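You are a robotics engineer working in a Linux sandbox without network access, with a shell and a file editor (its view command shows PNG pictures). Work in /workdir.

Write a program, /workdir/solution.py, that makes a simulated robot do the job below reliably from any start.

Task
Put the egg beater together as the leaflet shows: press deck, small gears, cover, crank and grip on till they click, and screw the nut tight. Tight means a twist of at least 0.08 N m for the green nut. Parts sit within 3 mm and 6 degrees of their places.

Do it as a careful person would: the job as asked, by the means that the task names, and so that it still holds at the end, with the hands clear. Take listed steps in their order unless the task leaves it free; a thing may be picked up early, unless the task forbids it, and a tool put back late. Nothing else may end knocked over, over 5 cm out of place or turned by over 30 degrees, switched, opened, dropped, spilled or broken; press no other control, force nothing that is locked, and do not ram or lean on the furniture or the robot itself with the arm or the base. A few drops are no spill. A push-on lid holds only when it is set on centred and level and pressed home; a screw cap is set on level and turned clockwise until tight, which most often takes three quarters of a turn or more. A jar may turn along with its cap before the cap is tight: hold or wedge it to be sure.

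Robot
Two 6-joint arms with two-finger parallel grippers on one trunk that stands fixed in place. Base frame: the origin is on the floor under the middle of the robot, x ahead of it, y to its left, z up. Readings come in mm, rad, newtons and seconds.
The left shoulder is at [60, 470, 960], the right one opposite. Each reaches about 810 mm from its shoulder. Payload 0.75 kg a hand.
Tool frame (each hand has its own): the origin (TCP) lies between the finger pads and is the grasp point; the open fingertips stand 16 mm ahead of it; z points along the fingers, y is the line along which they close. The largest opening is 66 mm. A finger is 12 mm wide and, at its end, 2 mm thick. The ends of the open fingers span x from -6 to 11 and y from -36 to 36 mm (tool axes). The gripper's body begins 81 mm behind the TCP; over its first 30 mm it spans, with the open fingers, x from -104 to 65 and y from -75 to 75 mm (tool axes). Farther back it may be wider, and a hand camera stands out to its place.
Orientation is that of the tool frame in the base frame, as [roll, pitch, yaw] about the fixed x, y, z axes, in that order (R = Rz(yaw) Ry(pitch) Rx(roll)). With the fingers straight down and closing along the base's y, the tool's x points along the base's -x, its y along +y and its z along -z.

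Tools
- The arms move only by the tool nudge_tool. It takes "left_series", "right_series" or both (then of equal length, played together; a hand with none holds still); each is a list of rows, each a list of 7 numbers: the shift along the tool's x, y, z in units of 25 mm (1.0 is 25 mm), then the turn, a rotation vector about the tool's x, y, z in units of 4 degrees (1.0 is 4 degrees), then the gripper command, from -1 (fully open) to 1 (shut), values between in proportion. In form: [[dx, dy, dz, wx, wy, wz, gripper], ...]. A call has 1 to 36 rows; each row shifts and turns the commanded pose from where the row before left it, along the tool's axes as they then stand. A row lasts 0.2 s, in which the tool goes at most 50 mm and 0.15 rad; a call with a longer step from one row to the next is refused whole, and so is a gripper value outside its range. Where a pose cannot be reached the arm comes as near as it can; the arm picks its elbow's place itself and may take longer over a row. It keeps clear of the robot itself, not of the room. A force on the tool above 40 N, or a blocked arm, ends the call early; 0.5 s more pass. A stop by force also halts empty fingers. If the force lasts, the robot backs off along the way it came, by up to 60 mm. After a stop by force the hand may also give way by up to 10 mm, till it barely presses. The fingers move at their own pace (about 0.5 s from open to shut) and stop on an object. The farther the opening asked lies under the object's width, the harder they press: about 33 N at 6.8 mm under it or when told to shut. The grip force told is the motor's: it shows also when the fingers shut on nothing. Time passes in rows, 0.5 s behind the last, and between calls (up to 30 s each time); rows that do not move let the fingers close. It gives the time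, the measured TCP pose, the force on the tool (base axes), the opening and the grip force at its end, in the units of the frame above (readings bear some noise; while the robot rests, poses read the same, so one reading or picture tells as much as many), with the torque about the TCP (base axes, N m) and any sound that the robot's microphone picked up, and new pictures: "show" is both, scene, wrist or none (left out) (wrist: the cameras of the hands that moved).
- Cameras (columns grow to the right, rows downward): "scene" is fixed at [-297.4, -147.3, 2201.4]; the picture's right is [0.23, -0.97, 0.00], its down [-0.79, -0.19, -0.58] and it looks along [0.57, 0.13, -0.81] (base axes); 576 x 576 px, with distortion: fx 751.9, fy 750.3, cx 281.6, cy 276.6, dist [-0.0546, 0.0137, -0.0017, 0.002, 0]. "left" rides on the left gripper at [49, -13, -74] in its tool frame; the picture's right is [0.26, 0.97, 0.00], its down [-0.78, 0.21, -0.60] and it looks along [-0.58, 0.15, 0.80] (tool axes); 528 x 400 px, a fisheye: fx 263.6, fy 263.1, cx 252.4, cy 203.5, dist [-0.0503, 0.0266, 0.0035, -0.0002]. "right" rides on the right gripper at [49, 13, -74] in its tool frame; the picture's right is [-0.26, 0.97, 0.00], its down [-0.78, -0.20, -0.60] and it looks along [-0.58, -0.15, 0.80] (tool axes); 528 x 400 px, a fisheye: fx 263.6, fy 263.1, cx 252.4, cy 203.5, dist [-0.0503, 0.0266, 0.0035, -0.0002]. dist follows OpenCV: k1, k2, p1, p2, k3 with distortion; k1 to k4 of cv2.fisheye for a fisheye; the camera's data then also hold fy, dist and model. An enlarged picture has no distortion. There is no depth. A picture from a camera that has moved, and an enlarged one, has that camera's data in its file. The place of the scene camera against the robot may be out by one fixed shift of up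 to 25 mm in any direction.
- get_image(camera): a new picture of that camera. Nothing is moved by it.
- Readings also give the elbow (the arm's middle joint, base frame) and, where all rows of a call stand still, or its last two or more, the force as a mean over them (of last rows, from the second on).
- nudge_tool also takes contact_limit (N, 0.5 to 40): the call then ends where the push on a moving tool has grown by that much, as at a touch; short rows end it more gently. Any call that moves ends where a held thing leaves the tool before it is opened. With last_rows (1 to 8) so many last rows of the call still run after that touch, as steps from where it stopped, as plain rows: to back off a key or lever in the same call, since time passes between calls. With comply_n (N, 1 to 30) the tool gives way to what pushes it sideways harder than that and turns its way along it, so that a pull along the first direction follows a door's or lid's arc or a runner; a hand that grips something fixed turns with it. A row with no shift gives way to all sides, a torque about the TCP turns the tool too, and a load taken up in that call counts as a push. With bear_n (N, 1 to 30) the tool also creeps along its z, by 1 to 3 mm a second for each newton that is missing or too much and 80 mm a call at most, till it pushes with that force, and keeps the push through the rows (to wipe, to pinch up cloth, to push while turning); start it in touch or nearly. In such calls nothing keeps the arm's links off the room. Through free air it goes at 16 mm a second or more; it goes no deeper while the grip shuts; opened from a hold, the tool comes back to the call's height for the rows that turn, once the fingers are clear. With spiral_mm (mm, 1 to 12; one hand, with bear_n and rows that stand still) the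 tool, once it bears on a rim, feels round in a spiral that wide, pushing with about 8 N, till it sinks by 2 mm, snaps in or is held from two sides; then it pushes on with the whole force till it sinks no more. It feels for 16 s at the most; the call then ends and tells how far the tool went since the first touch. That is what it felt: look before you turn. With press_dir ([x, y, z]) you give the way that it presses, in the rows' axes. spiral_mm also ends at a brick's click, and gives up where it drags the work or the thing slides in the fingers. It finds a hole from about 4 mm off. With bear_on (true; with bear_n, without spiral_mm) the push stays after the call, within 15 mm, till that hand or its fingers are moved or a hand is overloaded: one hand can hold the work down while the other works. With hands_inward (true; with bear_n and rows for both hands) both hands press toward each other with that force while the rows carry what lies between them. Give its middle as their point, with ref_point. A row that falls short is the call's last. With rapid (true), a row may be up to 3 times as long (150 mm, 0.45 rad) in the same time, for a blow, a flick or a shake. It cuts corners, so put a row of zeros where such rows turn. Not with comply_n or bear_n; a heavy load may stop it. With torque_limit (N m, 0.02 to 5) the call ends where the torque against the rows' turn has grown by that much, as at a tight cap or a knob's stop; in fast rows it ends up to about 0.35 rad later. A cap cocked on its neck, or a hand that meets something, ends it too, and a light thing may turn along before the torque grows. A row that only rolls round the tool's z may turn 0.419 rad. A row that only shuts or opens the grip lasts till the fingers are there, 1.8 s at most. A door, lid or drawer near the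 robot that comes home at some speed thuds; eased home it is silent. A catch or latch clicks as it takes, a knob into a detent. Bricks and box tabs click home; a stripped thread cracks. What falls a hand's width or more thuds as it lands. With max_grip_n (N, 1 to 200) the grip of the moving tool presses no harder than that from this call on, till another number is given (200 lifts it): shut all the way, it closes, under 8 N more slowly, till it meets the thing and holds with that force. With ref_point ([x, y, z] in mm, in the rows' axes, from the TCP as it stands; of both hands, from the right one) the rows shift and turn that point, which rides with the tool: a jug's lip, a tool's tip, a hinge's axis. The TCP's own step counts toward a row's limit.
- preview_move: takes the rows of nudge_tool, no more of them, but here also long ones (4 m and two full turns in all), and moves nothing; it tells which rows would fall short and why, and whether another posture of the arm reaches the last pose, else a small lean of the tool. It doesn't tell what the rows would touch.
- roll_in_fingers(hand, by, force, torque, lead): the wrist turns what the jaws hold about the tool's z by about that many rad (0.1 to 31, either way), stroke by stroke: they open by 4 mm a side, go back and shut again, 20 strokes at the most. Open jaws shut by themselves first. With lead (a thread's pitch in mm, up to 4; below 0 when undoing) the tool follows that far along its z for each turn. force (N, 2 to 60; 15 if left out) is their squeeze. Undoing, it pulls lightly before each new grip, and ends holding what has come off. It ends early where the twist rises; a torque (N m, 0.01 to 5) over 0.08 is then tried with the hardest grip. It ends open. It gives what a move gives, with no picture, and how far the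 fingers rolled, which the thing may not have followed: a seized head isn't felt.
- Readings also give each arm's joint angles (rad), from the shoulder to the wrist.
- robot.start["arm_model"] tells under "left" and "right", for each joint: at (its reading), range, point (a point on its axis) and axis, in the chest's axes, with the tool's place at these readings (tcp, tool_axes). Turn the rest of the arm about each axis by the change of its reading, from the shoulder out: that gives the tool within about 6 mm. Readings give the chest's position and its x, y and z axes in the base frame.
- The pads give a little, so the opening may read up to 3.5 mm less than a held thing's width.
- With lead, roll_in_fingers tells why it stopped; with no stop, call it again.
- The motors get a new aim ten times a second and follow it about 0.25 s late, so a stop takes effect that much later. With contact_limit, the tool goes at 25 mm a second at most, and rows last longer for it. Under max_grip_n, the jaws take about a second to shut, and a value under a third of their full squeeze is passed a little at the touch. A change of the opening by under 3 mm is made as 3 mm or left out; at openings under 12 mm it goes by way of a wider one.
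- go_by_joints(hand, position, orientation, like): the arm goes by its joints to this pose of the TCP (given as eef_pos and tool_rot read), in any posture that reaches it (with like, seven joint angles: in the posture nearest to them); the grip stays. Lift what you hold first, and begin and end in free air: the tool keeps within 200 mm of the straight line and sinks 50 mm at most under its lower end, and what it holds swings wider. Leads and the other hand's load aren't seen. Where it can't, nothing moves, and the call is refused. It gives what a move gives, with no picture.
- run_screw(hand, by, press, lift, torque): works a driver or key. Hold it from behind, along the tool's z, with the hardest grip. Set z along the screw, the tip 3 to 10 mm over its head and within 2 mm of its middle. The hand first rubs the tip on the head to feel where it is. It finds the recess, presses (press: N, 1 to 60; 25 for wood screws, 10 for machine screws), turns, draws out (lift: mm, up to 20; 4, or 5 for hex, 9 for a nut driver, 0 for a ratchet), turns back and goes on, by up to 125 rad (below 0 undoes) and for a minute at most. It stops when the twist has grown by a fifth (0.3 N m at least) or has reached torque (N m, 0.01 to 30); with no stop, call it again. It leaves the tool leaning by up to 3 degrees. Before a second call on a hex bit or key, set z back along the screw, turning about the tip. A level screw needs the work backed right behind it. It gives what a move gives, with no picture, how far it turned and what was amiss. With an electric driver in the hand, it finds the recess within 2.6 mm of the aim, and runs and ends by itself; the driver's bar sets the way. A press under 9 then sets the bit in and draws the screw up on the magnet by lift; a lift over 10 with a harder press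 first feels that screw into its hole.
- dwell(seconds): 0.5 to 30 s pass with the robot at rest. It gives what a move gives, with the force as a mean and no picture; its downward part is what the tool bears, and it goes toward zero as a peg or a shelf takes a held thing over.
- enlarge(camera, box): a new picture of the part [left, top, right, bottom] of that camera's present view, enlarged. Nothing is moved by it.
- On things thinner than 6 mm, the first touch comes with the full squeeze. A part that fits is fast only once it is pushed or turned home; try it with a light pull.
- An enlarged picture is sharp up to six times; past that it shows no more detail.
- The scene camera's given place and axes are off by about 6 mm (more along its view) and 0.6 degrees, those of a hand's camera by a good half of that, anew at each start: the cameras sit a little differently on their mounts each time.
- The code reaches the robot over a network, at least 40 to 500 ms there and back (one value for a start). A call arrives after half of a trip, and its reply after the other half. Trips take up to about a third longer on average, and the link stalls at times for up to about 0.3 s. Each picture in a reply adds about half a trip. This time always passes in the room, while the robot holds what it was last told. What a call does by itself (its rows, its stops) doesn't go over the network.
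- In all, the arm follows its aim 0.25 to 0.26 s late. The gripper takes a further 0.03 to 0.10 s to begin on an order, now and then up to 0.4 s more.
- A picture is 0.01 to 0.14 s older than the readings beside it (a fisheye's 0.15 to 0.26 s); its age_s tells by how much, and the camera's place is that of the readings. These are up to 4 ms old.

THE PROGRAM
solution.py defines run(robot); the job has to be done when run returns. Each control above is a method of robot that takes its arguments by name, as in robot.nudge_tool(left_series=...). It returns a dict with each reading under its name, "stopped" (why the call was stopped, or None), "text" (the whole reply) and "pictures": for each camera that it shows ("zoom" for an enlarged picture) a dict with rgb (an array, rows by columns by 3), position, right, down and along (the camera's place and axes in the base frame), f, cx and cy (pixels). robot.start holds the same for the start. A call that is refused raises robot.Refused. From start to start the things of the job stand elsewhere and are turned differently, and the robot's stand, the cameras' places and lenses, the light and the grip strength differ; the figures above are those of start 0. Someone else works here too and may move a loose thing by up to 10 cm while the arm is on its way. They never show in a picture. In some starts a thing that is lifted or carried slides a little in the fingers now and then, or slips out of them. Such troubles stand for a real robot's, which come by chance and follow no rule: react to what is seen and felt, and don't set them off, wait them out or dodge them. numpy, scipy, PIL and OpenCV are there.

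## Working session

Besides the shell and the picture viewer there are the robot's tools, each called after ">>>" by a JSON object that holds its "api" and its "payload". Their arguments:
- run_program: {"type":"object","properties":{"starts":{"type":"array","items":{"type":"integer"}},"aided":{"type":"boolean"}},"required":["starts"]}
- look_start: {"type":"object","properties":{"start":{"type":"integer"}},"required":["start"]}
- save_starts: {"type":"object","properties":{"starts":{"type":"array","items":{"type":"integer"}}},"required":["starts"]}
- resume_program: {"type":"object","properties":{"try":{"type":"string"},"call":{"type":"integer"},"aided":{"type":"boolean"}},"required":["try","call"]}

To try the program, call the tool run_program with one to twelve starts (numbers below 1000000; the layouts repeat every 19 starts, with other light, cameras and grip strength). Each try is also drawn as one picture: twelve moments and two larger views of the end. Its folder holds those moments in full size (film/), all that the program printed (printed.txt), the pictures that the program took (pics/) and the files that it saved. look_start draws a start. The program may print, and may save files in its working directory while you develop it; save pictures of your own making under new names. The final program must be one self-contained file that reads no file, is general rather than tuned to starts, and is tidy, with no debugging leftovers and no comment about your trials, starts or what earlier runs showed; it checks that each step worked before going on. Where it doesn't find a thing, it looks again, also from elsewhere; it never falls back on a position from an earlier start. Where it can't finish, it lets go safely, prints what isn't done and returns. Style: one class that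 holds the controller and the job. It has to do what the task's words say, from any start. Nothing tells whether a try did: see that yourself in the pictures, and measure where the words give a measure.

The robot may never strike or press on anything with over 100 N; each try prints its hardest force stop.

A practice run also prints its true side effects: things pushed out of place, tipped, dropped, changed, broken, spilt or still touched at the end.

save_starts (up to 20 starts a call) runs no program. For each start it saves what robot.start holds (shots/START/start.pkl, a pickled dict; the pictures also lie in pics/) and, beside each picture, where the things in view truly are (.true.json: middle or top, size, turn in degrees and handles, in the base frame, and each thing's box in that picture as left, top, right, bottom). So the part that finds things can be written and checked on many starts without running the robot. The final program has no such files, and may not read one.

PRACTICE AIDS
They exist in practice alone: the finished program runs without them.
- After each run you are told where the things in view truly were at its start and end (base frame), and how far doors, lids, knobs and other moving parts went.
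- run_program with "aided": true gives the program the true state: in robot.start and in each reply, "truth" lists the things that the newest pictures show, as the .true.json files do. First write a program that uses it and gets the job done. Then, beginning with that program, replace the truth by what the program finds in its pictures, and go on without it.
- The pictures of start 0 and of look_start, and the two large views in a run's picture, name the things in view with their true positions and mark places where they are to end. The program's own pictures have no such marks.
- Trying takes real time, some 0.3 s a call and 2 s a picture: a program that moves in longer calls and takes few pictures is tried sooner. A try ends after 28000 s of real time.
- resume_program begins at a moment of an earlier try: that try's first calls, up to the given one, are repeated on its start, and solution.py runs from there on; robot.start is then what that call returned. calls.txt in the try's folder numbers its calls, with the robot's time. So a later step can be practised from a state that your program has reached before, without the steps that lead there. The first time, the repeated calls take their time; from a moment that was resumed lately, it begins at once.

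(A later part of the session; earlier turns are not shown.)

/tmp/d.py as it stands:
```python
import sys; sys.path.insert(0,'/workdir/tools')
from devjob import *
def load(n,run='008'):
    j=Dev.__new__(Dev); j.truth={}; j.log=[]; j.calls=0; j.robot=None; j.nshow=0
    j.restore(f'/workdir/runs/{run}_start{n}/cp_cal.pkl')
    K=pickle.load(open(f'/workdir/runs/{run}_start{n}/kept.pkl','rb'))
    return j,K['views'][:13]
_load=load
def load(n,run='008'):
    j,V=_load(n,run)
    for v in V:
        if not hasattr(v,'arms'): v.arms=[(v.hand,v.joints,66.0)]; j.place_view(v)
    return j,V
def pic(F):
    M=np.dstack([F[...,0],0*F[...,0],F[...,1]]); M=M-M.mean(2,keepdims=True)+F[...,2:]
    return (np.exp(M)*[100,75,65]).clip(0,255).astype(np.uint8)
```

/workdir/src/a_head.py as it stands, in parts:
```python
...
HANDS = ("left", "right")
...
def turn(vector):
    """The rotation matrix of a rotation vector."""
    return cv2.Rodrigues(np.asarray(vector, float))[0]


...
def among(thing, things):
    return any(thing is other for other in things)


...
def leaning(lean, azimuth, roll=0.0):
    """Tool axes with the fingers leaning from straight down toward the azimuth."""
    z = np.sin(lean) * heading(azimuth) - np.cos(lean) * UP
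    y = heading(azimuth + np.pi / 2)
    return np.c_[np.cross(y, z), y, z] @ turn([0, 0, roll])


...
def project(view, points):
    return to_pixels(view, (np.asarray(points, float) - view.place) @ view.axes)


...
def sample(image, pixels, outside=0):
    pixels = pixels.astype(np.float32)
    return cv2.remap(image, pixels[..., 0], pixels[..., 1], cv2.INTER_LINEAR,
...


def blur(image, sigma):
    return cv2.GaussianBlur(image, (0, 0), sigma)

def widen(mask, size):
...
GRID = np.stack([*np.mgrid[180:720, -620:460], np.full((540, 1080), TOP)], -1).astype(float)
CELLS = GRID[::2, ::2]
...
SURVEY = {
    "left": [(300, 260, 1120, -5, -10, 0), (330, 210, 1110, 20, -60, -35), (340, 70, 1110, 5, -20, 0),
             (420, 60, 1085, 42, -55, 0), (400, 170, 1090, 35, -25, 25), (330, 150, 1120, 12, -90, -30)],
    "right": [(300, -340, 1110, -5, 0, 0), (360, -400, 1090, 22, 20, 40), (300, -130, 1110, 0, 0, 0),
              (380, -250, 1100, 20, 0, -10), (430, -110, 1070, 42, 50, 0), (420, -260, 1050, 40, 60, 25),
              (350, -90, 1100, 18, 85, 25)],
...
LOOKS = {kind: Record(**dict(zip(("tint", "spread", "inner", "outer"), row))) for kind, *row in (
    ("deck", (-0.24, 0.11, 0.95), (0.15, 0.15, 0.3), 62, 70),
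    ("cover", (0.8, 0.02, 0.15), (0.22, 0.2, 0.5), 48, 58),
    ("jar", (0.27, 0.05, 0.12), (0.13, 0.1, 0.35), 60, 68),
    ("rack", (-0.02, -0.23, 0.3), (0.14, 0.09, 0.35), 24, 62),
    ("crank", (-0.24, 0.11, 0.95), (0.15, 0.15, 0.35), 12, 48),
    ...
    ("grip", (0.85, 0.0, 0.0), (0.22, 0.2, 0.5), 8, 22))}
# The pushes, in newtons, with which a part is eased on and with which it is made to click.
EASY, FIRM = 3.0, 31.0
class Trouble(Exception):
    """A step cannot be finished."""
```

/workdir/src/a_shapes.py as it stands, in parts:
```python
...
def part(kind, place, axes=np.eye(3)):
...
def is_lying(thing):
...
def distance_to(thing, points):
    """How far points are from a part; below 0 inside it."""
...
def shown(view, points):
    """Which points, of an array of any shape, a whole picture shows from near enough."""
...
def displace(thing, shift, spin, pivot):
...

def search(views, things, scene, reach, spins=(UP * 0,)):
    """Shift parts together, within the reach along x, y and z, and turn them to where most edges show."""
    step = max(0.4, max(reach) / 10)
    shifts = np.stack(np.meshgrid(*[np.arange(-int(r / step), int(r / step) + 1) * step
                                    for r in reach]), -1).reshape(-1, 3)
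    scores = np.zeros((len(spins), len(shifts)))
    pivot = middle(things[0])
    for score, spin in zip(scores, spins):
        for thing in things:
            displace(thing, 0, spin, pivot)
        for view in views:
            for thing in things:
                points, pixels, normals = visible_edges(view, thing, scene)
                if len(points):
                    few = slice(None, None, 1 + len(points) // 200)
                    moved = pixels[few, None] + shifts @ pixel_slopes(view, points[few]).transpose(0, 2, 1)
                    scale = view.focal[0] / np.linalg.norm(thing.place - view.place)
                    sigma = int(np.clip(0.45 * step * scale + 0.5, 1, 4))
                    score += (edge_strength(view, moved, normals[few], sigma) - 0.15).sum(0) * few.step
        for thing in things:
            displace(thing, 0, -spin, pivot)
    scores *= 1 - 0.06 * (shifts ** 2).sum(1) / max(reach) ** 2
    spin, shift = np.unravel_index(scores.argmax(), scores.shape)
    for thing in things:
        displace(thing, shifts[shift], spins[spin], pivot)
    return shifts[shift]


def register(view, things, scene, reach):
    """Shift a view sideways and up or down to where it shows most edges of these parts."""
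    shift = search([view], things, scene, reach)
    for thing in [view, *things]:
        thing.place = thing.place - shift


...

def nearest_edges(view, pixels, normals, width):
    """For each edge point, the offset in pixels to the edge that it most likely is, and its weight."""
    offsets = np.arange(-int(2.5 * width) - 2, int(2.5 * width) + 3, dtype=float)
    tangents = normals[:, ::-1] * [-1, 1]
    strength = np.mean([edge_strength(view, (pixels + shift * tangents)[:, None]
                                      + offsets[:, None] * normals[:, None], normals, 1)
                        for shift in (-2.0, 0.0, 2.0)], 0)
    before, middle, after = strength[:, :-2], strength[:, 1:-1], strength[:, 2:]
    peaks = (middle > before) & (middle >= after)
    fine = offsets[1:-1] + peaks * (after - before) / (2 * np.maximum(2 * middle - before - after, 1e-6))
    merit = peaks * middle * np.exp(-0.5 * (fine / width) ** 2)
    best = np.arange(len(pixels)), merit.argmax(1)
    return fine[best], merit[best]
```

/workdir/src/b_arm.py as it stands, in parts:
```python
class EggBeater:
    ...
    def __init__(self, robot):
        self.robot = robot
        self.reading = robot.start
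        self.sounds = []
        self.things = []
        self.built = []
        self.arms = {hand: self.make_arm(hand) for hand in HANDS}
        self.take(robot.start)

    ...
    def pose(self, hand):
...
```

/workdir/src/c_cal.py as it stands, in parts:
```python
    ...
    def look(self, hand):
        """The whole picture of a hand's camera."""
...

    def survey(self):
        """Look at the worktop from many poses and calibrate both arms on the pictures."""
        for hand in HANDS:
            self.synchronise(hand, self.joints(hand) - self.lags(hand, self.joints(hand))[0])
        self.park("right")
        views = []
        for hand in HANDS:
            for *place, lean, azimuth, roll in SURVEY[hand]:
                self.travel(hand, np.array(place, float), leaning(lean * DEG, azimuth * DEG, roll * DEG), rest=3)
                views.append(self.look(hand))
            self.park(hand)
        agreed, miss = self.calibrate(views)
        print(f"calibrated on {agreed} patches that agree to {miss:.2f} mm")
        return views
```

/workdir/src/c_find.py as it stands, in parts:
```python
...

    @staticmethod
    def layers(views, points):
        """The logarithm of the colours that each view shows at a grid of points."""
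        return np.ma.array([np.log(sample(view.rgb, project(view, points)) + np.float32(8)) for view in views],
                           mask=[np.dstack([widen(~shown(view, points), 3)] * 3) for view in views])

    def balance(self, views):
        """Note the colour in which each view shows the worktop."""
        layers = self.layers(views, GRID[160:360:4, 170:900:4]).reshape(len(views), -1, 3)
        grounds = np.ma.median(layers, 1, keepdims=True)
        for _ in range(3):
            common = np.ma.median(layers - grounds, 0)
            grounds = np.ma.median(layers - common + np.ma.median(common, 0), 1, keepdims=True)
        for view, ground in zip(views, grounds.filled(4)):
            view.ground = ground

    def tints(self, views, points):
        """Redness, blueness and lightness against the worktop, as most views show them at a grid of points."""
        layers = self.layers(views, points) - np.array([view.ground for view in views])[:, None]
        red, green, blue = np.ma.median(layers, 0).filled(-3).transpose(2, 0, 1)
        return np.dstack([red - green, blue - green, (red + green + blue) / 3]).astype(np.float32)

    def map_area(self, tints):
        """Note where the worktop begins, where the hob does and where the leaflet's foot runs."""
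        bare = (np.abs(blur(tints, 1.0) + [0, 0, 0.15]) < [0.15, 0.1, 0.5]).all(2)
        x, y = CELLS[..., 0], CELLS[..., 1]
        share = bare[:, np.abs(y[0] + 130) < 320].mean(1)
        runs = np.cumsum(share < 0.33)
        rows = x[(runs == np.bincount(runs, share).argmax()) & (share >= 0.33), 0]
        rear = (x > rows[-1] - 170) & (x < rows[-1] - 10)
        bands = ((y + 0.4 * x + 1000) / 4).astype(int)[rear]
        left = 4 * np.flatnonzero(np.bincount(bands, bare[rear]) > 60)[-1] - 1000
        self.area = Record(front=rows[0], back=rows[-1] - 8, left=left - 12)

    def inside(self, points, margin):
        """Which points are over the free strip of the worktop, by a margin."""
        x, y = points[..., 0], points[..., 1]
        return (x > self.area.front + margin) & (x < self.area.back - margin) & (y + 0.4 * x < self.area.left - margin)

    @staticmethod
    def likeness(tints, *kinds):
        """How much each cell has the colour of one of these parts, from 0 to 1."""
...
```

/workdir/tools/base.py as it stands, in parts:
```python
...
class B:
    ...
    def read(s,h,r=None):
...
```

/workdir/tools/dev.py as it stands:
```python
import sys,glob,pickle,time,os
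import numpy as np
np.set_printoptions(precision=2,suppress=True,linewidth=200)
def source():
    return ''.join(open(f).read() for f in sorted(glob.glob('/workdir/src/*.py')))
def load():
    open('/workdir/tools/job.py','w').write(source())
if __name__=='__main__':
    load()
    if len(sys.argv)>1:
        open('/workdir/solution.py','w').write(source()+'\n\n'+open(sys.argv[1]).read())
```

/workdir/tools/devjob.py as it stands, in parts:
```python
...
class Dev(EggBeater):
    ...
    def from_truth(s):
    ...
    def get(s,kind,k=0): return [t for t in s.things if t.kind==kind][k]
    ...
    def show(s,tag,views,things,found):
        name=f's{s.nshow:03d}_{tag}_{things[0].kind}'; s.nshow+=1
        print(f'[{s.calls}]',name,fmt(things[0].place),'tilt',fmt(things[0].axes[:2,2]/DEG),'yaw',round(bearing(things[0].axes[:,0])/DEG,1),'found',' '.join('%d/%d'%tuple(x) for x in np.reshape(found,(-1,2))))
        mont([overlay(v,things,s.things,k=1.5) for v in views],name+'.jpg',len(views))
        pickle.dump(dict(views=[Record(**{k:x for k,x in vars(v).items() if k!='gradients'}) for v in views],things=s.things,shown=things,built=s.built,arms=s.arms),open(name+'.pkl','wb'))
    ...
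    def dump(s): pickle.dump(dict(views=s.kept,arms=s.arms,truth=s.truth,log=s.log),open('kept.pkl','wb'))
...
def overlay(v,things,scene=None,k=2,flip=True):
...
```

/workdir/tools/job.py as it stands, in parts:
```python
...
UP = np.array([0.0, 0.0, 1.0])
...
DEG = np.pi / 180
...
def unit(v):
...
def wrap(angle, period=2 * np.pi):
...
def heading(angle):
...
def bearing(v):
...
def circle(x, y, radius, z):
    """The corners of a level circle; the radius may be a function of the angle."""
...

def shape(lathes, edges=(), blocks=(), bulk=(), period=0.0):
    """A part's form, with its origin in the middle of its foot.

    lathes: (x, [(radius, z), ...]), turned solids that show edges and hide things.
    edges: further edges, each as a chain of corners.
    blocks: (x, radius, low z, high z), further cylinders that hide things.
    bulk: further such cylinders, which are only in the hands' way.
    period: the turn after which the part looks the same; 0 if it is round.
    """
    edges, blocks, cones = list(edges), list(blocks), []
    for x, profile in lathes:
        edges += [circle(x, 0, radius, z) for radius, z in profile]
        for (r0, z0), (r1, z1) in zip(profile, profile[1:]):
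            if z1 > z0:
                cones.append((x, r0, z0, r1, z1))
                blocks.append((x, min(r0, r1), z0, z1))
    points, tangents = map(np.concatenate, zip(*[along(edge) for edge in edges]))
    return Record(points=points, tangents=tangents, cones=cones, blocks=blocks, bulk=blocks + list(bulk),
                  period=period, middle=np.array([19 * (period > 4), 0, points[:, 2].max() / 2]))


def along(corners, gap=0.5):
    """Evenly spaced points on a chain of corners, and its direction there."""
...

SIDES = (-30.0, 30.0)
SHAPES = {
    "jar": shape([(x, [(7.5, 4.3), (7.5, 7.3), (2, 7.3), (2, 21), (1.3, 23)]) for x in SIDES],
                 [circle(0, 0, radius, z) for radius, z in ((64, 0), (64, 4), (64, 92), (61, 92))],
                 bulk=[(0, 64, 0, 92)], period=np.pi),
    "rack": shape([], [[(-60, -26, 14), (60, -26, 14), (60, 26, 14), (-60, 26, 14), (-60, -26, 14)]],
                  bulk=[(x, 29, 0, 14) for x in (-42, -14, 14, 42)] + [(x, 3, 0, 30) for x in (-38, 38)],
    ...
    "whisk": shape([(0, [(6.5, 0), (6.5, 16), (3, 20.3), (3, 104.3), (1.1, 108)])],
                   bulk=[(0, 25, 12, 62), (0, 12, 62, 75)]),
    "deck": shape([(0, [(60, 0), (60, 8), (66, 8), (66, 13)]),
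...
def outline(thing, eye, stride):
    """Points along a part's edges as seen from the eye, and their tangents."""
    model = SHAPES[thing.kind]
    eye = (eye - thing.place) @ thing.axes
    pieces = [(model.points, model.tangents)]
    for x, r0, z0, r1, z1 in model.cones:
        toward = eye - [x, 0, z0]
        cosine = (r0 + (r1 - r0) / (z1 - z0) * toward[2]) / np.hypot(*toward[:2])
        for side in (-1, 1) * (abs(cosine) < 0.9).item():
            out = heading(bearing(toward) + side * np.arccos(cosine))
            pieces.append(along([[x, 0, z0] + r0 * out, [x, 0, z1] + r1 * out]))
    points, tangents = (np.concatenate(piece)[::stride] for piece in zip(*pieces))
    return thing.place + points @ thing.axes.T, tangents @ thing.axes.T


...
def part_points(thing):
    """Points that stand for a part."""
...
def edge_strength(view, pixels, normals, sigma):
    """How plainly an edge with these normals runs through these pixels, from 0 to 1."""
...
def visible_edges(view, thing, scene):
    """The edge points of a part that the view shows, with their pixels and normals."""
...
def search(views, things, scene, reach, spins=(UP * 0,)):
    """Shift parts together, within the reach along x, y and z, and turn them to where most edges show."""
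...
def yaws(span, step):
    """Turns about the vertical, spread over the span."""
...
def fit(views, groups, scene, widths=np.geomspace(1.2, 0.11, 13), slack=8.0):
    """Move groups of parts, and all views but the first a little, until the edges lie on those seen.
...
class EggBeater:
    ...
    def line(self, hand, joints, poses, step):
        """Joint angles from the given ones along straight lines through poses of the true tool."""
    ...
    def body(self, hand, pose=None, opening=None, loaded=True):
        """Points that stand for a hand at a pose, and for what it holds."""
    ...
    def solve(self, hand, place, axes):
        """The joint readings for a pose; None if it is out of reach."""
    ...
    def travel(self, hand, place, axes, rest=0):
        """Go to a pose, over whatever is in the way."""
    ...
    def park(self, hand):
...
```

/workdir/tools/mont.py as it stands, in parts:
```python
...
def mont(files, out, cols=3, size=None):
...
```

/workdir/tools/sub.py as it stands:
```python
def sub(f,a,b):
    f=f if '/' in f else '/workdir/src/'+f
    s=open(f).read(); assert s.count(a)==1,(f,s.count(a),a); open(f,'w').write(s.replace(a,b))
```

View /workdir/v/a.png

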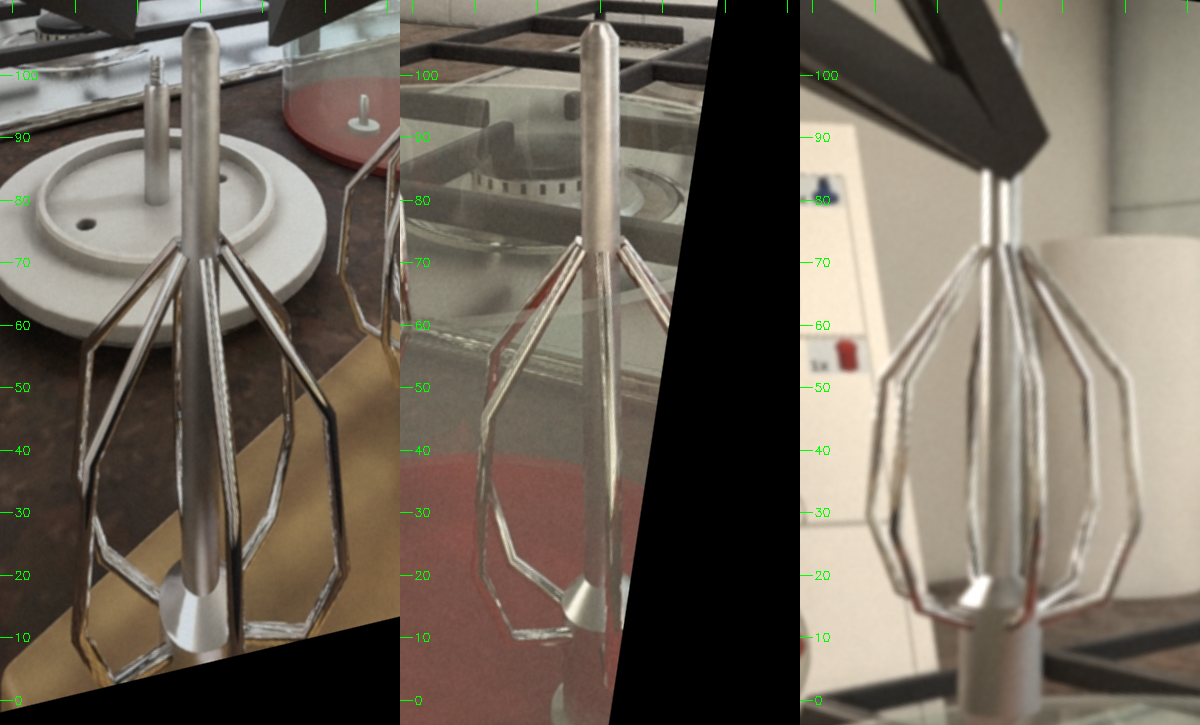

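```bash
cd /workdir; python3 - <<'E'
import sys; sys.path.insert(0,'/workdir/tools')
from sub import sub
sub('a_shapes.py','def shape(lathes, edges=(), blocks=(), bulk=(), period=0.0):','def shape(lathes, edges=(), blocks=(), bulk=(), period=0.0, wires=()):')
sub('a_shapes.py','''0 if it is round.
''','''0 if it is round.
    wires: the middle lines of thin wires, each as a chain of corners.
''')
sub('a_shapes.py','''                  period=period, middle=''','''                  wires=[along(wire, 1.0) for wire in wires], period=period,
                  middle=''')
sub('a_shapes.py','''    points, tangents = (np.concatenate(piece)[::stride]''','''    for points, tangents in model.wires:
        out = WIRE * unit(np.cross(tangents, eye - points))
        pieces += [(points + out, tangents), (points - out, tangents)]
    points, tangents = (np.concatenate(piece)[::stride]''')
sub('a_shapes.py','''SIDES = (-30.0, 30.0)
''','''SIDES = (-30.0, 30.0)
WIRE = 1.0
LOOP = [(6, 13), (18, 16.5), (23.5, 29), (21.5, 51), (3.5, 72)]
''')
sub('a_shapes.py','''bulk=[(0, 25, 12, 62), (0, 12, 62, 75)]),''','''bulk=[(0, 25, 12, 62), (0, 12, 62, 75)], period=np.pi / 3,
                   wires=[[radius * heading(k * np.pi / 3) + z * UP for radius, z in LOOP] for k in range(6)]),''')
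E
python3 tools/dev.py; cd /tmp; cat > w2.py <<'E'
from d import *
import job
from scipy.optimize import minimize
C=[]
for f,ks,w in (('019_start3/s000_locate_whisk',[0],0),('019_start3/s003_locate_whisk',[0],0),('019_start0/s000_locate_whisk',[0],0),('019_start0/s002_sight_whisk',[0,1],0),('019_start3/s002_sight_whisk',[0,1],0),('019_start0/s004_sight_whisk',[0,1],0),('019_start0/s001_sight_whisk',[0,1],0)):
    D=pickle.load(open(f'/workdir/runs/{f}.pkl','rb')); t=D['shown'][w]; V=[D['views'][k] for k in ks]
    y0=bearing(t.axes[:,0]); search(V,[t],D['things'],(1.5,1.5,1),yaws(np.pi/3,.04)); print(f,wrap(bearing(t.axes[:,0])-y0)/DEG)
    C.append((V,t,D['things']))
def setp(p):
    job.WIRE=p[-1]; L=p[:-1].reshape(-1,2)
    SHAPES['whisk'].wires=[along([r*heading(k*np.pi/3)+z*UP for r,z in L],1.0) for k in range(6)]
def score(p,sig):
    setp(p); s=[]
    for V,t,T in C:
        for v in V:
            pts,px,n=visible_edges(v,t,[t]); s.append(edge_strength(v,px[:,None],n,sig).mean())
    return -np.mean(s)
p=np.r_[np.ravel(LOOP),1.0]
for it in range(3):
    for V,t,T in C: fit(V,[([t],t.place.copy(),[1,1,.5,.01,.01,.05])],T,slack=3)
    for step in (.6,.25):
        for i in range(len(p)):
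            d=np.eye(len(p))[i]*step*(.3 if i==10 else 1); p=min((p+k*d for k in (-2,-1,0,1,2)),key=lambda q:score(q,1))
    print(p,score(p,1))
mont([overlay(V[-1],[t],T,k=430/V[-1].rgb.shape[0]) for V,t,T in C[:6]],'/workdir/v/a.png',3)
E
python3 w2.py
```

```text
019_start3/s000_locate_whisk 0.0
019_start3/s003_locate_whisk 0.0
019_start0/s000_locate_whisk 2.3076923076922973
019_start0/s002_sight_whisk -2.3076923076922973
019_start3/s002_sight_whisk 0.0
019_start0/s004_sight_whisk 2.3076923076923226
019_start0/s001_sight_whisk 2.307692307692272
[ 5.65 13.35 17.4  16.5  22.3  28.65 20.9  51.    4.1  72.    0.82] -0.5281609455761669
[ 5.65 13.35 17.4  16.5  22.3  28.65 20.9  51.25  4.1  72.    0.82] -0.5470198445350266
[ 5.15 13.35 17.4  17.35 22.55 28.65 20.65 51.75  4.1  72.    0.82] -0.5559847606891652
```

View /workdir/v/a.png

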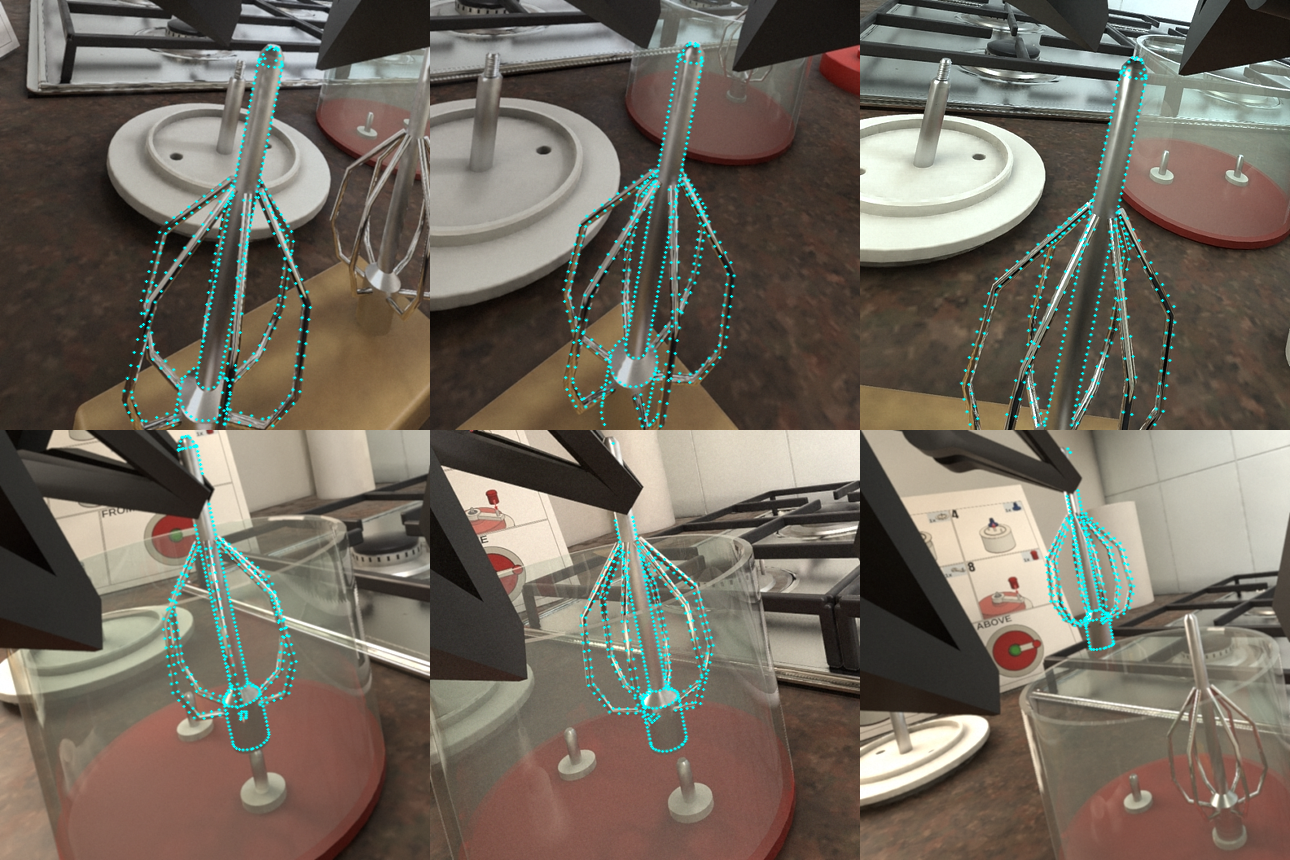

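```bash
cd /workdir; python3 - <<'E'
import sys; sys.path.insert(0,'/workdir/tools')
from sub import sub
sub('a_shapes.py','''WIRE = 1.0
LOOP = [(6, 13), (18, 16.5), (23.5, 29), (21.5, 51), (3.5, 72)]''','''WIRE = 0.85
LOOP = [(5.3, 13.3), (17.4, 17), (22.5, 28.7), (20.8, 51.5), (4.1, 72)]''')
sub('a_shapes.py','''def search(views, things, scene, reach, spins=(UP * 0,)):
    """Shift parts together, within the reach along x, y and z, and turn them to where most edges show."""
    step = max(0.4, max(reach) / 10)
    shifts = np.stack(np.meshgrid(*[np.arange(-int(r / step), int(r / step) + 1) * step
                                    for r in reach]), -1).reshape(-1, 3)
''','''def search(views, things, scene, reach, spins=(UP * 0,), axes=np.eye(3)):
    """Shift parts together, within the reach along three axes, and turn them to where most edges show.

    Returns the shift and a score of the edges.
    """
    step = max(0.4, max(reach) / 10)
    shifts = np.stack(np.meshgrid(*[np.arange(-int(r / step), int(r / step) + 1) * step
                                    for r in reach]), -1).reshape(-1, 3) @ axes.T
''')
sub('a_shapes.py','''    return shifts[shift]
''','''    return shifts[shift], scores.max()
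''')
sub('a_shapes.py','shift = search([view], things, scene, reach)','shift = search([view], things, scene, reach)[0]')
sub('a_shapes.py','''def nearest_edges(''','''def share(found):
    """The share of the edge points sought that a fit found."""
    return found[..., 0].sum() / max(found[..., 1].sum(), 1)


def nearest_edges(''')
sub('a_head.py','("cover", (0.8, 0.02, 0.15), (0.22, 0.2, 0.5), 48, 58)','("cover", (0.75, 0.04, 0.25), (0.24, 0.2, 0.55), 48, 58)')
sub('a_head.py','''# The pushes, in''','''# How a part may rest on the worktop if not upright: the tilt of its axis and the height of its foot.
RESTS = {"grip": [(87 * DEG, 9.15)]}
# The pushes, in''')
s=open('src/c_find.py').read()
s=s[:s.index('    @staticmethod\n    def blob')]+'''    @staticmethod
    def patches(likeness, looks):
        """The middles of the best few patches that fill a part's disc and leave a ring round it empty."""
        radius = np.linalg.norm(np.mgrid[-45:46, -45:46] * 2.0, axis=0)
        disc, ring = radius <= looks.inner, np.abs(radius - looks.outer - 5) < 5
        score = cv2.filter2D(likeness, -1, disc / disc.sum() - 1.5 * ring / ring.sum(),
                             borderType=cv2.BORDER_CONSTANT)
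        labels = cv2.connectedComponents(np.uint8(widen(likeness > 0.3, 3)))[1]
        spots = []
        while len(spots) < 3 and score.max() > 0.2:
            peak = CELLS[np.unravel_index(score.argmax(), score.shape)]
            near = np.linalg.norm(CELLS - peak, axis=2)
            patch = np.isin(labels, labels[near <= looks.inner]) & (labels > 0) & (near < 1.6 * looks.outer)
            spots.append(CELLS[patch].mean(0) if looks.outer > 1.5 * looks.inner and patch.any() else peak)
            score[near < 1.6 * looks.outer] = 0
        return spots

    def pin_down(self, things, views, reach, spins=(UP * 0,)):
        """Fit parts that stand together to the nearest whole pictures; the share of their edges that was found."""
        spot = middle(things[0])
        near = sorted((view for view in views if shown(view, spot[None])[0]),
                      key=lambda view: np.linalg.norm(view.place - spot))[:7]
        if len(near) < 2:
            return 0.0
        scene = [*self.things, *things]
        if len(spins) > 1:
            search(near, things, scene, (reach, reach, 0), spins)
        search(near, things, scene, (reach, reach, 0))
        found = fit(near, [(things, spot, [3, 3, 0.3, 0, 0, 0.1])], scene, np.geomspace(2, 0.8, 5), 1.5)
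        self.show("pin", near[:0], things, found)
        return share(found)

    def key(self, things, views):
        """Turn the jar to its light pins, or the deck to its dark holes."""
        height, sign = (7.3, 1) if things[0].kind == "jar" else (13, -1)
        angles = np.arange(-90, 270) * DEG
        rings = np.array([[radius * heading(angle) + height * UP for angle in angles] for radius in (28, 30, 32)])
        light = self.tints(views, things[0].place + rings)[..., 2].mean(0).reshape(2, -1).sum(0)
        light = blur(np.tile(light, 3)[None], 6)[0, 180:360]
        spin = wrap(angles[(sign * light).argmax()] - bearing(things[0].axes[:, 0]), np.pi)
        pivot = things[0].place
        for thing in things:
            displace(thing, 0, spin * UP, pivot)

    def find(self, thing, views, tints):
        """Find a part on the worktop by its colour and its edges; False if it is not seen."""
        free = self.inside(CELLS, 0)
        for other in self.things:
            free &= distance_to(other, CELLS.reshape(-1, 3) + 3 * UP).reshape(free.shape) > 8
        best = 0.0, thing
        for spot in self.patches(self.likeness(tints, thing.kind) * free, LOOKS[thing.kind]):
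            for tilt, height in [(0, 0), *RESTS.get(thing.kind, ())]:
                guess = part(thing.kind, spot + height * UP, turn([0, tilt, 0]))
                guess.place[:2] += (spot - middle(guess))[:2]
                span = 2 * np.pi if tilt else {"crank": 2 * np.pi, "rack": np.pi}.get(thing.kind, 0)
                best = max(best, (self.pin_down([guess], views, 10, yaws(span, 0.15)), guess), key=lambda pair: pair[0])
            if best[0] > 0.55:
                break
        thing.place, thing.axes = best[1].place, best[1].axes
        if thing.kind in ("jar", "deck"):
            self.key([thing], views)
        return best[0]

    def find_whisk(self, whisk, rack, x, views):
        whisk.place, whisk.axes = rack.place + rack.axes @ [x, 0, 14], rack.axes
        return self.pin_down([whisk], views, 4, yaws(np.pi / 3, 0.1))

'''
open('src/c_find.py','w').write(s)
sub('/workdir/tools/devjob.py','''        mont([overlay(v,things''','''        if not views: return
        mont([overlay(v,things''')
E
python3 tools/dev.py; cd /tmp; cat > d4.py <<'E'
from d import *
ims=[]
def wyaw(t): return bearing(t.axes[:,2] if is_lying(t) else t.axes[:,0])/DEG
for n in map(int,sys.argv[1:]):
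    j,V=load(n); j.from_truth(); T=j.things; A=j.area; j.things=[]; t0=time.time(); j.show=lambda *a:None
    j.balance(V); F=j.tints(V,CELLS+7*UP); j.map_area(F); R=[]
    for k in ['deck','cover','jar','rack','whisk','whisk','crank','drive','gear','gear','nut','grip']:
        t=part(k,[0,0,0])
        sc=j.find_whisk(t,j.get('rack'),38 if j.things[-1].kind=='rack' else -38,V) if k=='whisk' else j.find(t,V,F)
        true=min((x for x in T if x.kind==k),key=lambda x:np.linalg.norm((middle(x)-middle(t))[:2]))
        j.things.append(t); R.append((k,sc,middle(t)[:2],middle(true)[:2],wrap(wyaw(t)-wyaw(true),(SHAPES[k].period/DEG or 360)),is_lying(t)))
    P=np.array([r[2] for r in R]); Q=np.array([r[3] for r in R]); M=np.linalg.lstsq(np.c_[Q,np.ones(len(Q))],P,rcond=None)[0]; E=np.linalg.norm(np.c_[Q,np.ones(len(Q))]@M-P,axis=1)
    print(n,' '.join(f'{r[0]}:{r[1]:.2f}/{e:.1f}'+(f'/{r[4]:.0f}°' if r[0] in('deck','jar','rack','crank','whisk','grip') else '')+'L'*int(r[5]) for r,e in zip(R,E)),round(time.time()-t0),flush=True)
    pickle.dump(j.things,open(f'things{n}.pkl','wb'))
E
(python3 d4.py 0 1 2 3 4 > o1 2>&1 &  python3 d4.py 5 6 7 8 9 > o2 2>&1; wait); cat o1 o2
```

```text
0 deck:0.76/0.3/1° cover:0.88/0.6 jar:0.55/1.0/-7° rack:0.91/0.5/1° whisk:0.57/0.4/-5° whisk:0.62/0.4/2° crank:0.82/0.9/1° drive:0.45/0.6 gear:0.47/0.6 gear:0.42/0.2 nut:0.59/0.2 grip:0.75/0.7/180°L 17
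1 deck:0.81/0.6/-1° cover:0.90/0.9 jar:0.52/1.0/6° rack:0.86/0.4/-1° whisk:0.61/0.2/-0° whisk:0.56/0.8/-1° crank:0.83/0.5/-1° drive:0.44/0.5 gear:0.47/0.5 gear:0.45/0.1 nut:0.64/0.7 grip:0.68/1.5/-160°L 19
2 deck:0.89/0.5/2° cover:0.92/0.4 jar:0.54/0.3/7° rack:0.88/0.5/-0° whisk:0.63/0.2/1° whisk:0.61/0.3/-1° crank:0.83/0.3/0° drive:0.50/1.1 gear:0.50/0.5 gear:0.49/0.5 nut:0.62/0.3 grip:0.71/1.4/-157°L 18
3 deck:0.82/0.5/0° cover:0.90/0.1 jar:0.54/0.8/8° rack:0.79/0.4/0° whisk:0.53/0.3/1° whisk:0.57/0.7/1° crank:0.73/0.9/0° drive:0.41/0.7 gear:0.51/0.4 gear:0.45/0.5 nut:0.62/0.3 grip:0.64/1.8/-158°L 18
4 deck:0.86/0.5/0° cover:0.92/0.4 jar:0.70/0.3/5° rack:0.90/0.8/-1° whisk:0.60/0.3/-0° whisk:0.63/0.7/-0° crank:0.91/0.1/0° drive:0.50/0.2 gear:0.51/0.8 gear:0.42/1.0 nut:0.66/0.8 grip:0.74/0.6/-158°L 14
5 deck:0.86/0.8/0° cover:0.90/0.5 jar:0.61/0.6/-6° rack:0.89/0.5/0° whisk:0.58/1.3/0° whisk:0.00/1.1/0° crank:0.86/0.9/1° drive:0.40/0.2 gear:0.51/0.2 gear:0.47/0.4 nut:0.62/0.3 grip:0.73/1.1/-157°L 16
6 deck:0.76/0.3/0° cover:0.92/0.4 jar:0.57/0.0/-9° rack:0.93/0.5/0° whisk:0.65/0.2/4° whisk:0.58/0.0/-1° crank:0.78/1.0/0° drive:0.44/0.4 gear:0.51/0.2 gear:0.49/0.4 nut:0.65/0.3 grip:0.71/0.3/-1°L 17
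7 deck:0.84/0.5/0° cover:0.93/0.3 jar:0.74/0.6/6° rack:0.89/0.7/0° whisk:0.63/0.3/0° whisk:0.60/0.6/-0° crank:0.86/1.0/-0° drive:0.43/0.5 gear:0.56/0.5 gear:0.44/1.2 nut:0.64/0.6 grip:0.70/1.1/-159°L 15
8 deck:0.81/0.2/0° cover:0.87/1.0 jar:0.61/0.4/-7° rack:0.88/0.5/-0° whisk:0.59/0.1/-0° whisk:0.63/0.2/0° crank:0.81/0.4/-0° drive:0.43/0.3 gear:0.43/0.5 gear:0.37/0.2 nut:0.58/0.6 grip:0.60/1.5/-157°L 16
9 deck:0.82/0.1/0° cover:0.79/0.4 jar:0.58/0.5/-8° rack:0.86/0.8/-1° whisk:0.61/0.7/-1° whisk:0.61/0.4/-2° crank:0.81/0.5/-1° drive:0.45/0.1 gear:0.48/0.4 gear:0.46/0.2 nut:0.59/0.5 grip:0.65/0.4/-1°L 17
```

```bash
cd /workdir; python3 - <<'E'
import sys; sys.path.insert(0,'/workdir/tools')
from sub import sub
s=open('src/c_find.py').read()
s=s[:s.index('    def key(self')]+'''    def key(self, things, views, height):
        """Turn parts to the two marks, pins or holes, that they have at a height."""
        pivot = things[0].place
        angles = np.arange(360) * DEG
        rings = np.array([[radius * heading(angle) + height * UP for angle in angles] for radius in (28, 30, 32)])
        tints = self.tints(views, pivot + rings).mean(0)
        odd = np.linalg.norm((tints - np.median(tints, 0)) * [2, 2, 1], axis=1)
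        odd = blur(np.tile(odd[:180] + odd[180:], 3)[None], 10)[0, 180:360]
        spin = wrap(angles[odd.argmax()] - bearing(things[0].axes[:, 0]), np.pi)
        for thing in things:
            displace(thing, 0, spin * UP, pivot)

    def find_beater(self, views):
        """Find the jar with all that is on it."""
        jar = self.built[0]
        height, kinds = (93, ("deck", "cover")) if jar.covered else (7, ("jar",))
        likeness = self.likeness(self.tints(views, CELLS + height * UP), *kinds) * self.inside(CELLS, -20)
        cranked = any(thing.kind == "crank" for thing in self.built)
        for spot in self.patches(likeness, LOOKS[kinds[0]]):
            shift = spot - jar.place
            for thing in self.built:
                thing.place = thing.place + shift
            self.pin_down(self.built, views, 10, yaws(2 * np.pi * cranked, 0.1))
            if not cranked:
                self.key(self.built, views, height + 5 * jar.covered)
            if self.pin_down(self.built, views, 2) > SEEN:
                return
        raise Trouble("the jar is not seen")

    def find(self, thing, views, tints):
        """Find a part on the worktop by its colour and its edges; False if it is not seen."""
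        free = self.inside(CELLS, 0)
        for other in self.things:
            free &= distance_to(other, CELLS.reshape(-1, 3) + 3 * UP).reshape(free.shape) > 8
        best = 0.0
        for spot in self.patches(self.likeness(tints, thing.kind) * free, LOOKS[thing.kind]):
            for tilt, height in [(0, 0), *RESTS.get(thing.kind, ())]:
                guess = part(thing.kind, spot + height * UP, turn([0, tilt, 0]))
                guess.place[:2] += (spot - middle(guess))[:2]
                span = 2 * np.pi if tilt else {"crank": 2 * np.pi, "rack": np.pi}.get(thing.kind, 0)
                merit = self.pin_down([guess], views, 10, yaws(span, 0.15))
                if merit > best:
                    best, thing.place, thing.axes = merit, guess.place, guess.axes
            if best > 0.55:
                break
        if thing.kind == "deck":
            self.key([thing], views, 13)
        return best > SEEN

    def find_whisk(self, whisk, views):
        """Find a whisk on a pin of the rack; False if it is not seen."""
        for rack in self.every("rack"):
            for x in (-38, 38):
                whisk.place, whisk.axes = rack.place + rack.axes @ [x, 0, 14], rack.axes
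                taken = any(np.linalg.norm(other.place - whisk.place) < 20 for other in self.things)
                if not taken and self.pin_down([whisk], views, 4, yaws(np.pi / 3, 0.1)) > 0.4:
                    return True
        return False

    def every(self, kind):
        return [thing for thing in self.parts if thing.kind == kind]

    def take_stock(self, views):
        """Find the beater in a survey's views and, if both hands took part, all that is still loose."""
        self.balance(views)
        if len({view.hand for view in views}) < 2:
            return self.find_beater(views)
        tints = self.tints(views, CELLS + 7 * UP)
        self.map_area(tints)
        self.things = list(self.built)
        self.find_beater(views)
        for thing in self.parts:
            if not among(thing, self.things):
                if self.find_whisk(thing, views) if thing.kind == "whisk" else self.find(thing, views, tints):
                    self.things.append(thing)

'''
s=s.replace("scene = [*self.things, *things]","scene = self.things + [thing for thing in things if not among(thing, self.things)]")
open('src/c_find.py','w').write(s)
sub('a_head.py','''# The pushes, in''','''# The least share of a part's edges that a fit has to find in whole pictures and in enlarged ones.
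SEEN, PLAIN = 0.3, 0.4
# The pushes, in''')
sub('a_head.py','''    "left": [(300, 260, 1120, -5, -10, 0), (330, 210, 1110, 20, -60, -35), (340, 70, 1110, 5, -20, 0),
''','''    "left": [(270, 370, 1130, -5, 0, 0), (330, 330, 1130, 15, -15, 0), (300, 260, 1120, -5, -10, 0),
             (330, 210, 1110, 20, -60, -35), (340, 70, 1110, 5, -20, 0),
''')
sub('b_arm.py','''        self.things = []
        self.built = []
''','''        self.parts = [part(kind, GRID[0, 0]) for kind in (
            "jar", "deck", "cover", "rack", "whisk", "whisk", "crank", "drive", "gear", "gear", "nut", "grip")]
        self.built = self.parts[:1]
        self.things = []
''')
s=open('src/c_cal.py').read()
s=s[:s.index('    def survey(self')]+'''    def survey(self, offset=np.zeros(3)):
        """Pictures of the worktop that the empty hands take from many poses."""
        for hand in HANDS[::-1] if not self.things else sorted(HANDS, key=lambda hand: -self.pose(hand)[0][2]):
            self.park(hand)
        roof = max([part_points(thing)[:, 2].max() for thing in self.built]) + 25
        views = []
        for hand in HANDS:
            for *place, lean, azimuth, roll in SURVEY[hand] * (self.arms[hand].load is None):
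                place, axes = place + offset, leaning(lean * DEG, azimuth * DEG, roll * DEG)
                place[2] += max(0, roof - self.body(hand, (place, axes))[:, 2].min())
                if self.solve(hand, place, axes) is not None:
                    self.arms[hand].grip = -1.0
                    self.travel(hand, place, axes, rest=3)
                    views.append(self.look(hand))
            self.park(hand)
        return views

'''
open('src/c_cal.py','w').write(s)
E
python3 tools/dev.py; cd /tmp; cat > d4.py <<'E'
from d import *
ims=[]
def wyaw(t): return bearing(t.axes[:,2] if is_lying(t) else t.axes[:,0])/DEG
for n in map(int,sys.argv[1:]):
    j,V=load(n); j.from_truth(); T=j.things; A=j.area; j.things=[]; t0=time.time(); j.show=lambda *a:None
    j.parts=[part(k,GRID[0,0]) for k in ("jar", "deck", "cover", "rack", "whisk", "whisk", "crank", "drive", "gear", "gear", "nut", "grip")]; j.built=j.parts[:1]
    j.take_stock(V); R=[]
    for t in j.things:
        k=t.kind; true=min((x for x in T if x.kind==k),key=lambda x:np.linalg.norm((middle(x)-middle(t))[:2]))
        R.append((k,0,middle(t)[:2],middle(true)[:2],wrap(wyaw(t)-wyaw(true),(SHAPES[k].period/DEG or 360)),is_lying(t)))
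    P=np.array([r[2] for r in R]); Q=np.array([r[3] for r in R]); M=np.linalg.lstsq(np.c_[Q,np.ones(len(Q))],P,rcond=None)[0]; E=np.linalg.norm(np.c_[Q,np.ones(len(Q))]@M-P,axis=1)
    print(n,len(R),' '.join(f'{r[0]}:{e:.1f}'+(f'/{r[4]:.0f}°' if r[0] in('deck','jar','rack','crank','whisk') else '')+'L'*int(r[5]) for r,e in zip(R,E)),round(time.time()-t0),flush=True)
    g=j.get('grip'); v=min((v for v in V if shown(v,middle(g)[None])[0]),key=lambda v:np.linalg.norm(v.place-g.place)); x,y=project(v,middle(g)).astype(int)*6
    pickle.dump(np.pad(overlay(v,[g],k=6,flip=False),((130,130),(130,130),(0,0)))[y:y+260,x:x+260],open(f'g{n}.pkl','wb'))
E
(python3 d4.py 0 1 2 3 4 > o1 2>&1 &  python3 d4.py 5 6 7 8 9 > o2 2>&1; wait); cat o1 o2; python3 -c "
from d import *
mont([pickle.load(open(f'g{n}.pkl','rb')) for n in range(10)],'/workdir/v/a.png',5)"
```

```text
0 12 jar:0.9/1° deck:0.6/1° cover:1.0 rack:0.6/1° whisk:0.4/2° whisk:0.2/-0° crank:0.9/1° drive:0.5 gear:0.5 gear:0.2 nut:0.3 grip:0.8L 20
1 12 jar:1.0/-1° deck:0.7/-1° cover:1.1 rack:0.3/-1° whisk:0.8/-0° whisk:0.5/-2° crank:0.5/-1° drive:0.5 gear:0.4 gear:0.2 nut:0.7 grip:1.6L 21
2 12 jar:0.4/0° deck:0.2/2° cover:0.3 rack:0.5/0° whisk:0.2/-1° whisk:0.1/0° crank:0.4/0° drive:1.2 gear:0.6 gear:0.3 nut:0.4 grip:1.4L 20
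3 12 jar:0.8/1° deck:0.6/-1° cover:0.2 rack:0.4/0° whisk:0.6/0° whisk:0.2/0° crank:0.7/0° drive:0.7 gear:0.4 gear:0.5 nut:0.3 grip:1.9L 19
4 12 jar:0.4/-1° deck:0.5/0° cover:0.2 rack:0.8/-1° whisk:0.6/-0° whisk:0.1/2° crank:0.1/0° drive:0.2 gear:0.8 gear:0.9 nut:0.7 grip:0.7L 18
5 11 jar:0.7/2° deck:0.9/0° cover:0.5 rack:0.8/1° whisk:0.4/-3° crank:0.8/1° drive:0.1 gear:0.2 gear:0.4 nut:0.4 grip:1.2L 18
6 12 jar:0.2/-1° deck:0.5/0° cover:0.4 rack:0.5/0° whisk:0.2/-1° whisk:0.2/4° crank:1.0/0° drive:0.3 gear:0.5 gear:0.4 nut:0.2 grip:0.3L 19
7 12 jar:0.4/-0° deck:0.1/0° cover:0.2 rack:0.6/0° whisk:0.5/-0° whisk:0.3/1° crank:0.9/-0° drive:0.5 gear:0.5 gear:1.1 nut:0.6 grip:0.9L 19
8 12 jar:0.5/0° deck:0.3/-0° cover:1.1 rack:0.5/-0° whisk:0.2/-0° whisk:0.2/0° crank:0.4/-0° drive:0.3 gear:0.5 gear:0.2 nut:0.6 grip:1.6L 17
9 12 jar:0.6/-0° deck:0.1/1° cover:0.6 rack:0.8/-1° whisk:0.4/-2° whisk:0.7/-1° crank:0.6/-1° drive:0.1 gear:0.6 gear:0.2 nut:0.5 grip:0.4L 21
```

View /workdir/v/a.png

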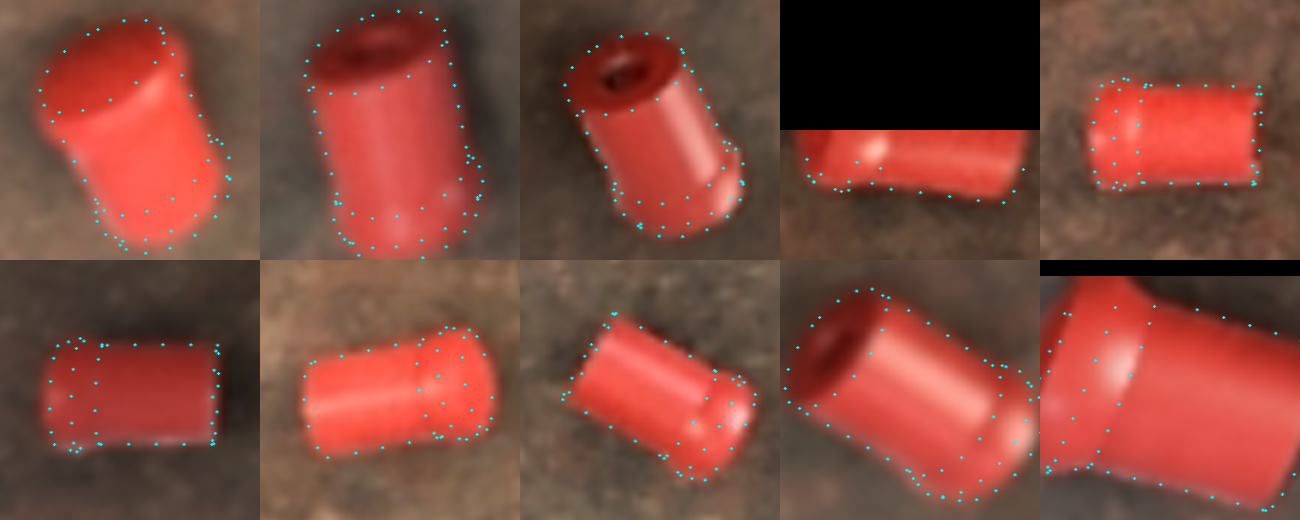

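```bash
cd /tmp; cat > w1.py <<'E'
from d import *
ims=[]
for f,k in (('018_start0/s036_locate_grip',0),('018_start0/s037_locate_grip',0),('018_start0/s039_sight_grip',0),('018_start0/s039_sight_grip',1)):
    D=pickle.load(open(f'/workdir/runs/{f}.pkl','rb')); v=D['views'][k]; t=D['shown'][0]
    side=unit(np.cross(t.place-v.place,t.axes[:,2])); g=.09
    r,z=np.meshgrid(np.arange(-14.5,14.5,g),np.arange(38,-8,-g))
    im=sample(v.rgb,project(v,t.place+r[...,None]*side+z[...,None]*t.axes[:,2])).copy()
    pts,px,n=visible_edges(v,t,[t]); ray=pts-v.place; nn=np.cross(side,t.axes[:,2]); q=v.place+ray*((t.place-v.place)@nn/(ray@nn))[:,None]-t.place
    for a,b in zip(q@side,q@t.axes[:,2]): cv2.circle(im,(int((a+14.5)/g),int((38-b)/g)),1,(0,255,255),-1)
    for zz in range(0,36,5): y=int((38-zz)/g); cv2.line(im,(0,y),(12,y),(0,255,0)); cv2.putText(im,str(zz),(14,y+4),0,.4,(0,255,0))
    ims.append(im)
mont(ims,'/workdir/v/a.png',4)
E
python3 w1.py
```

```text
(no output)
```

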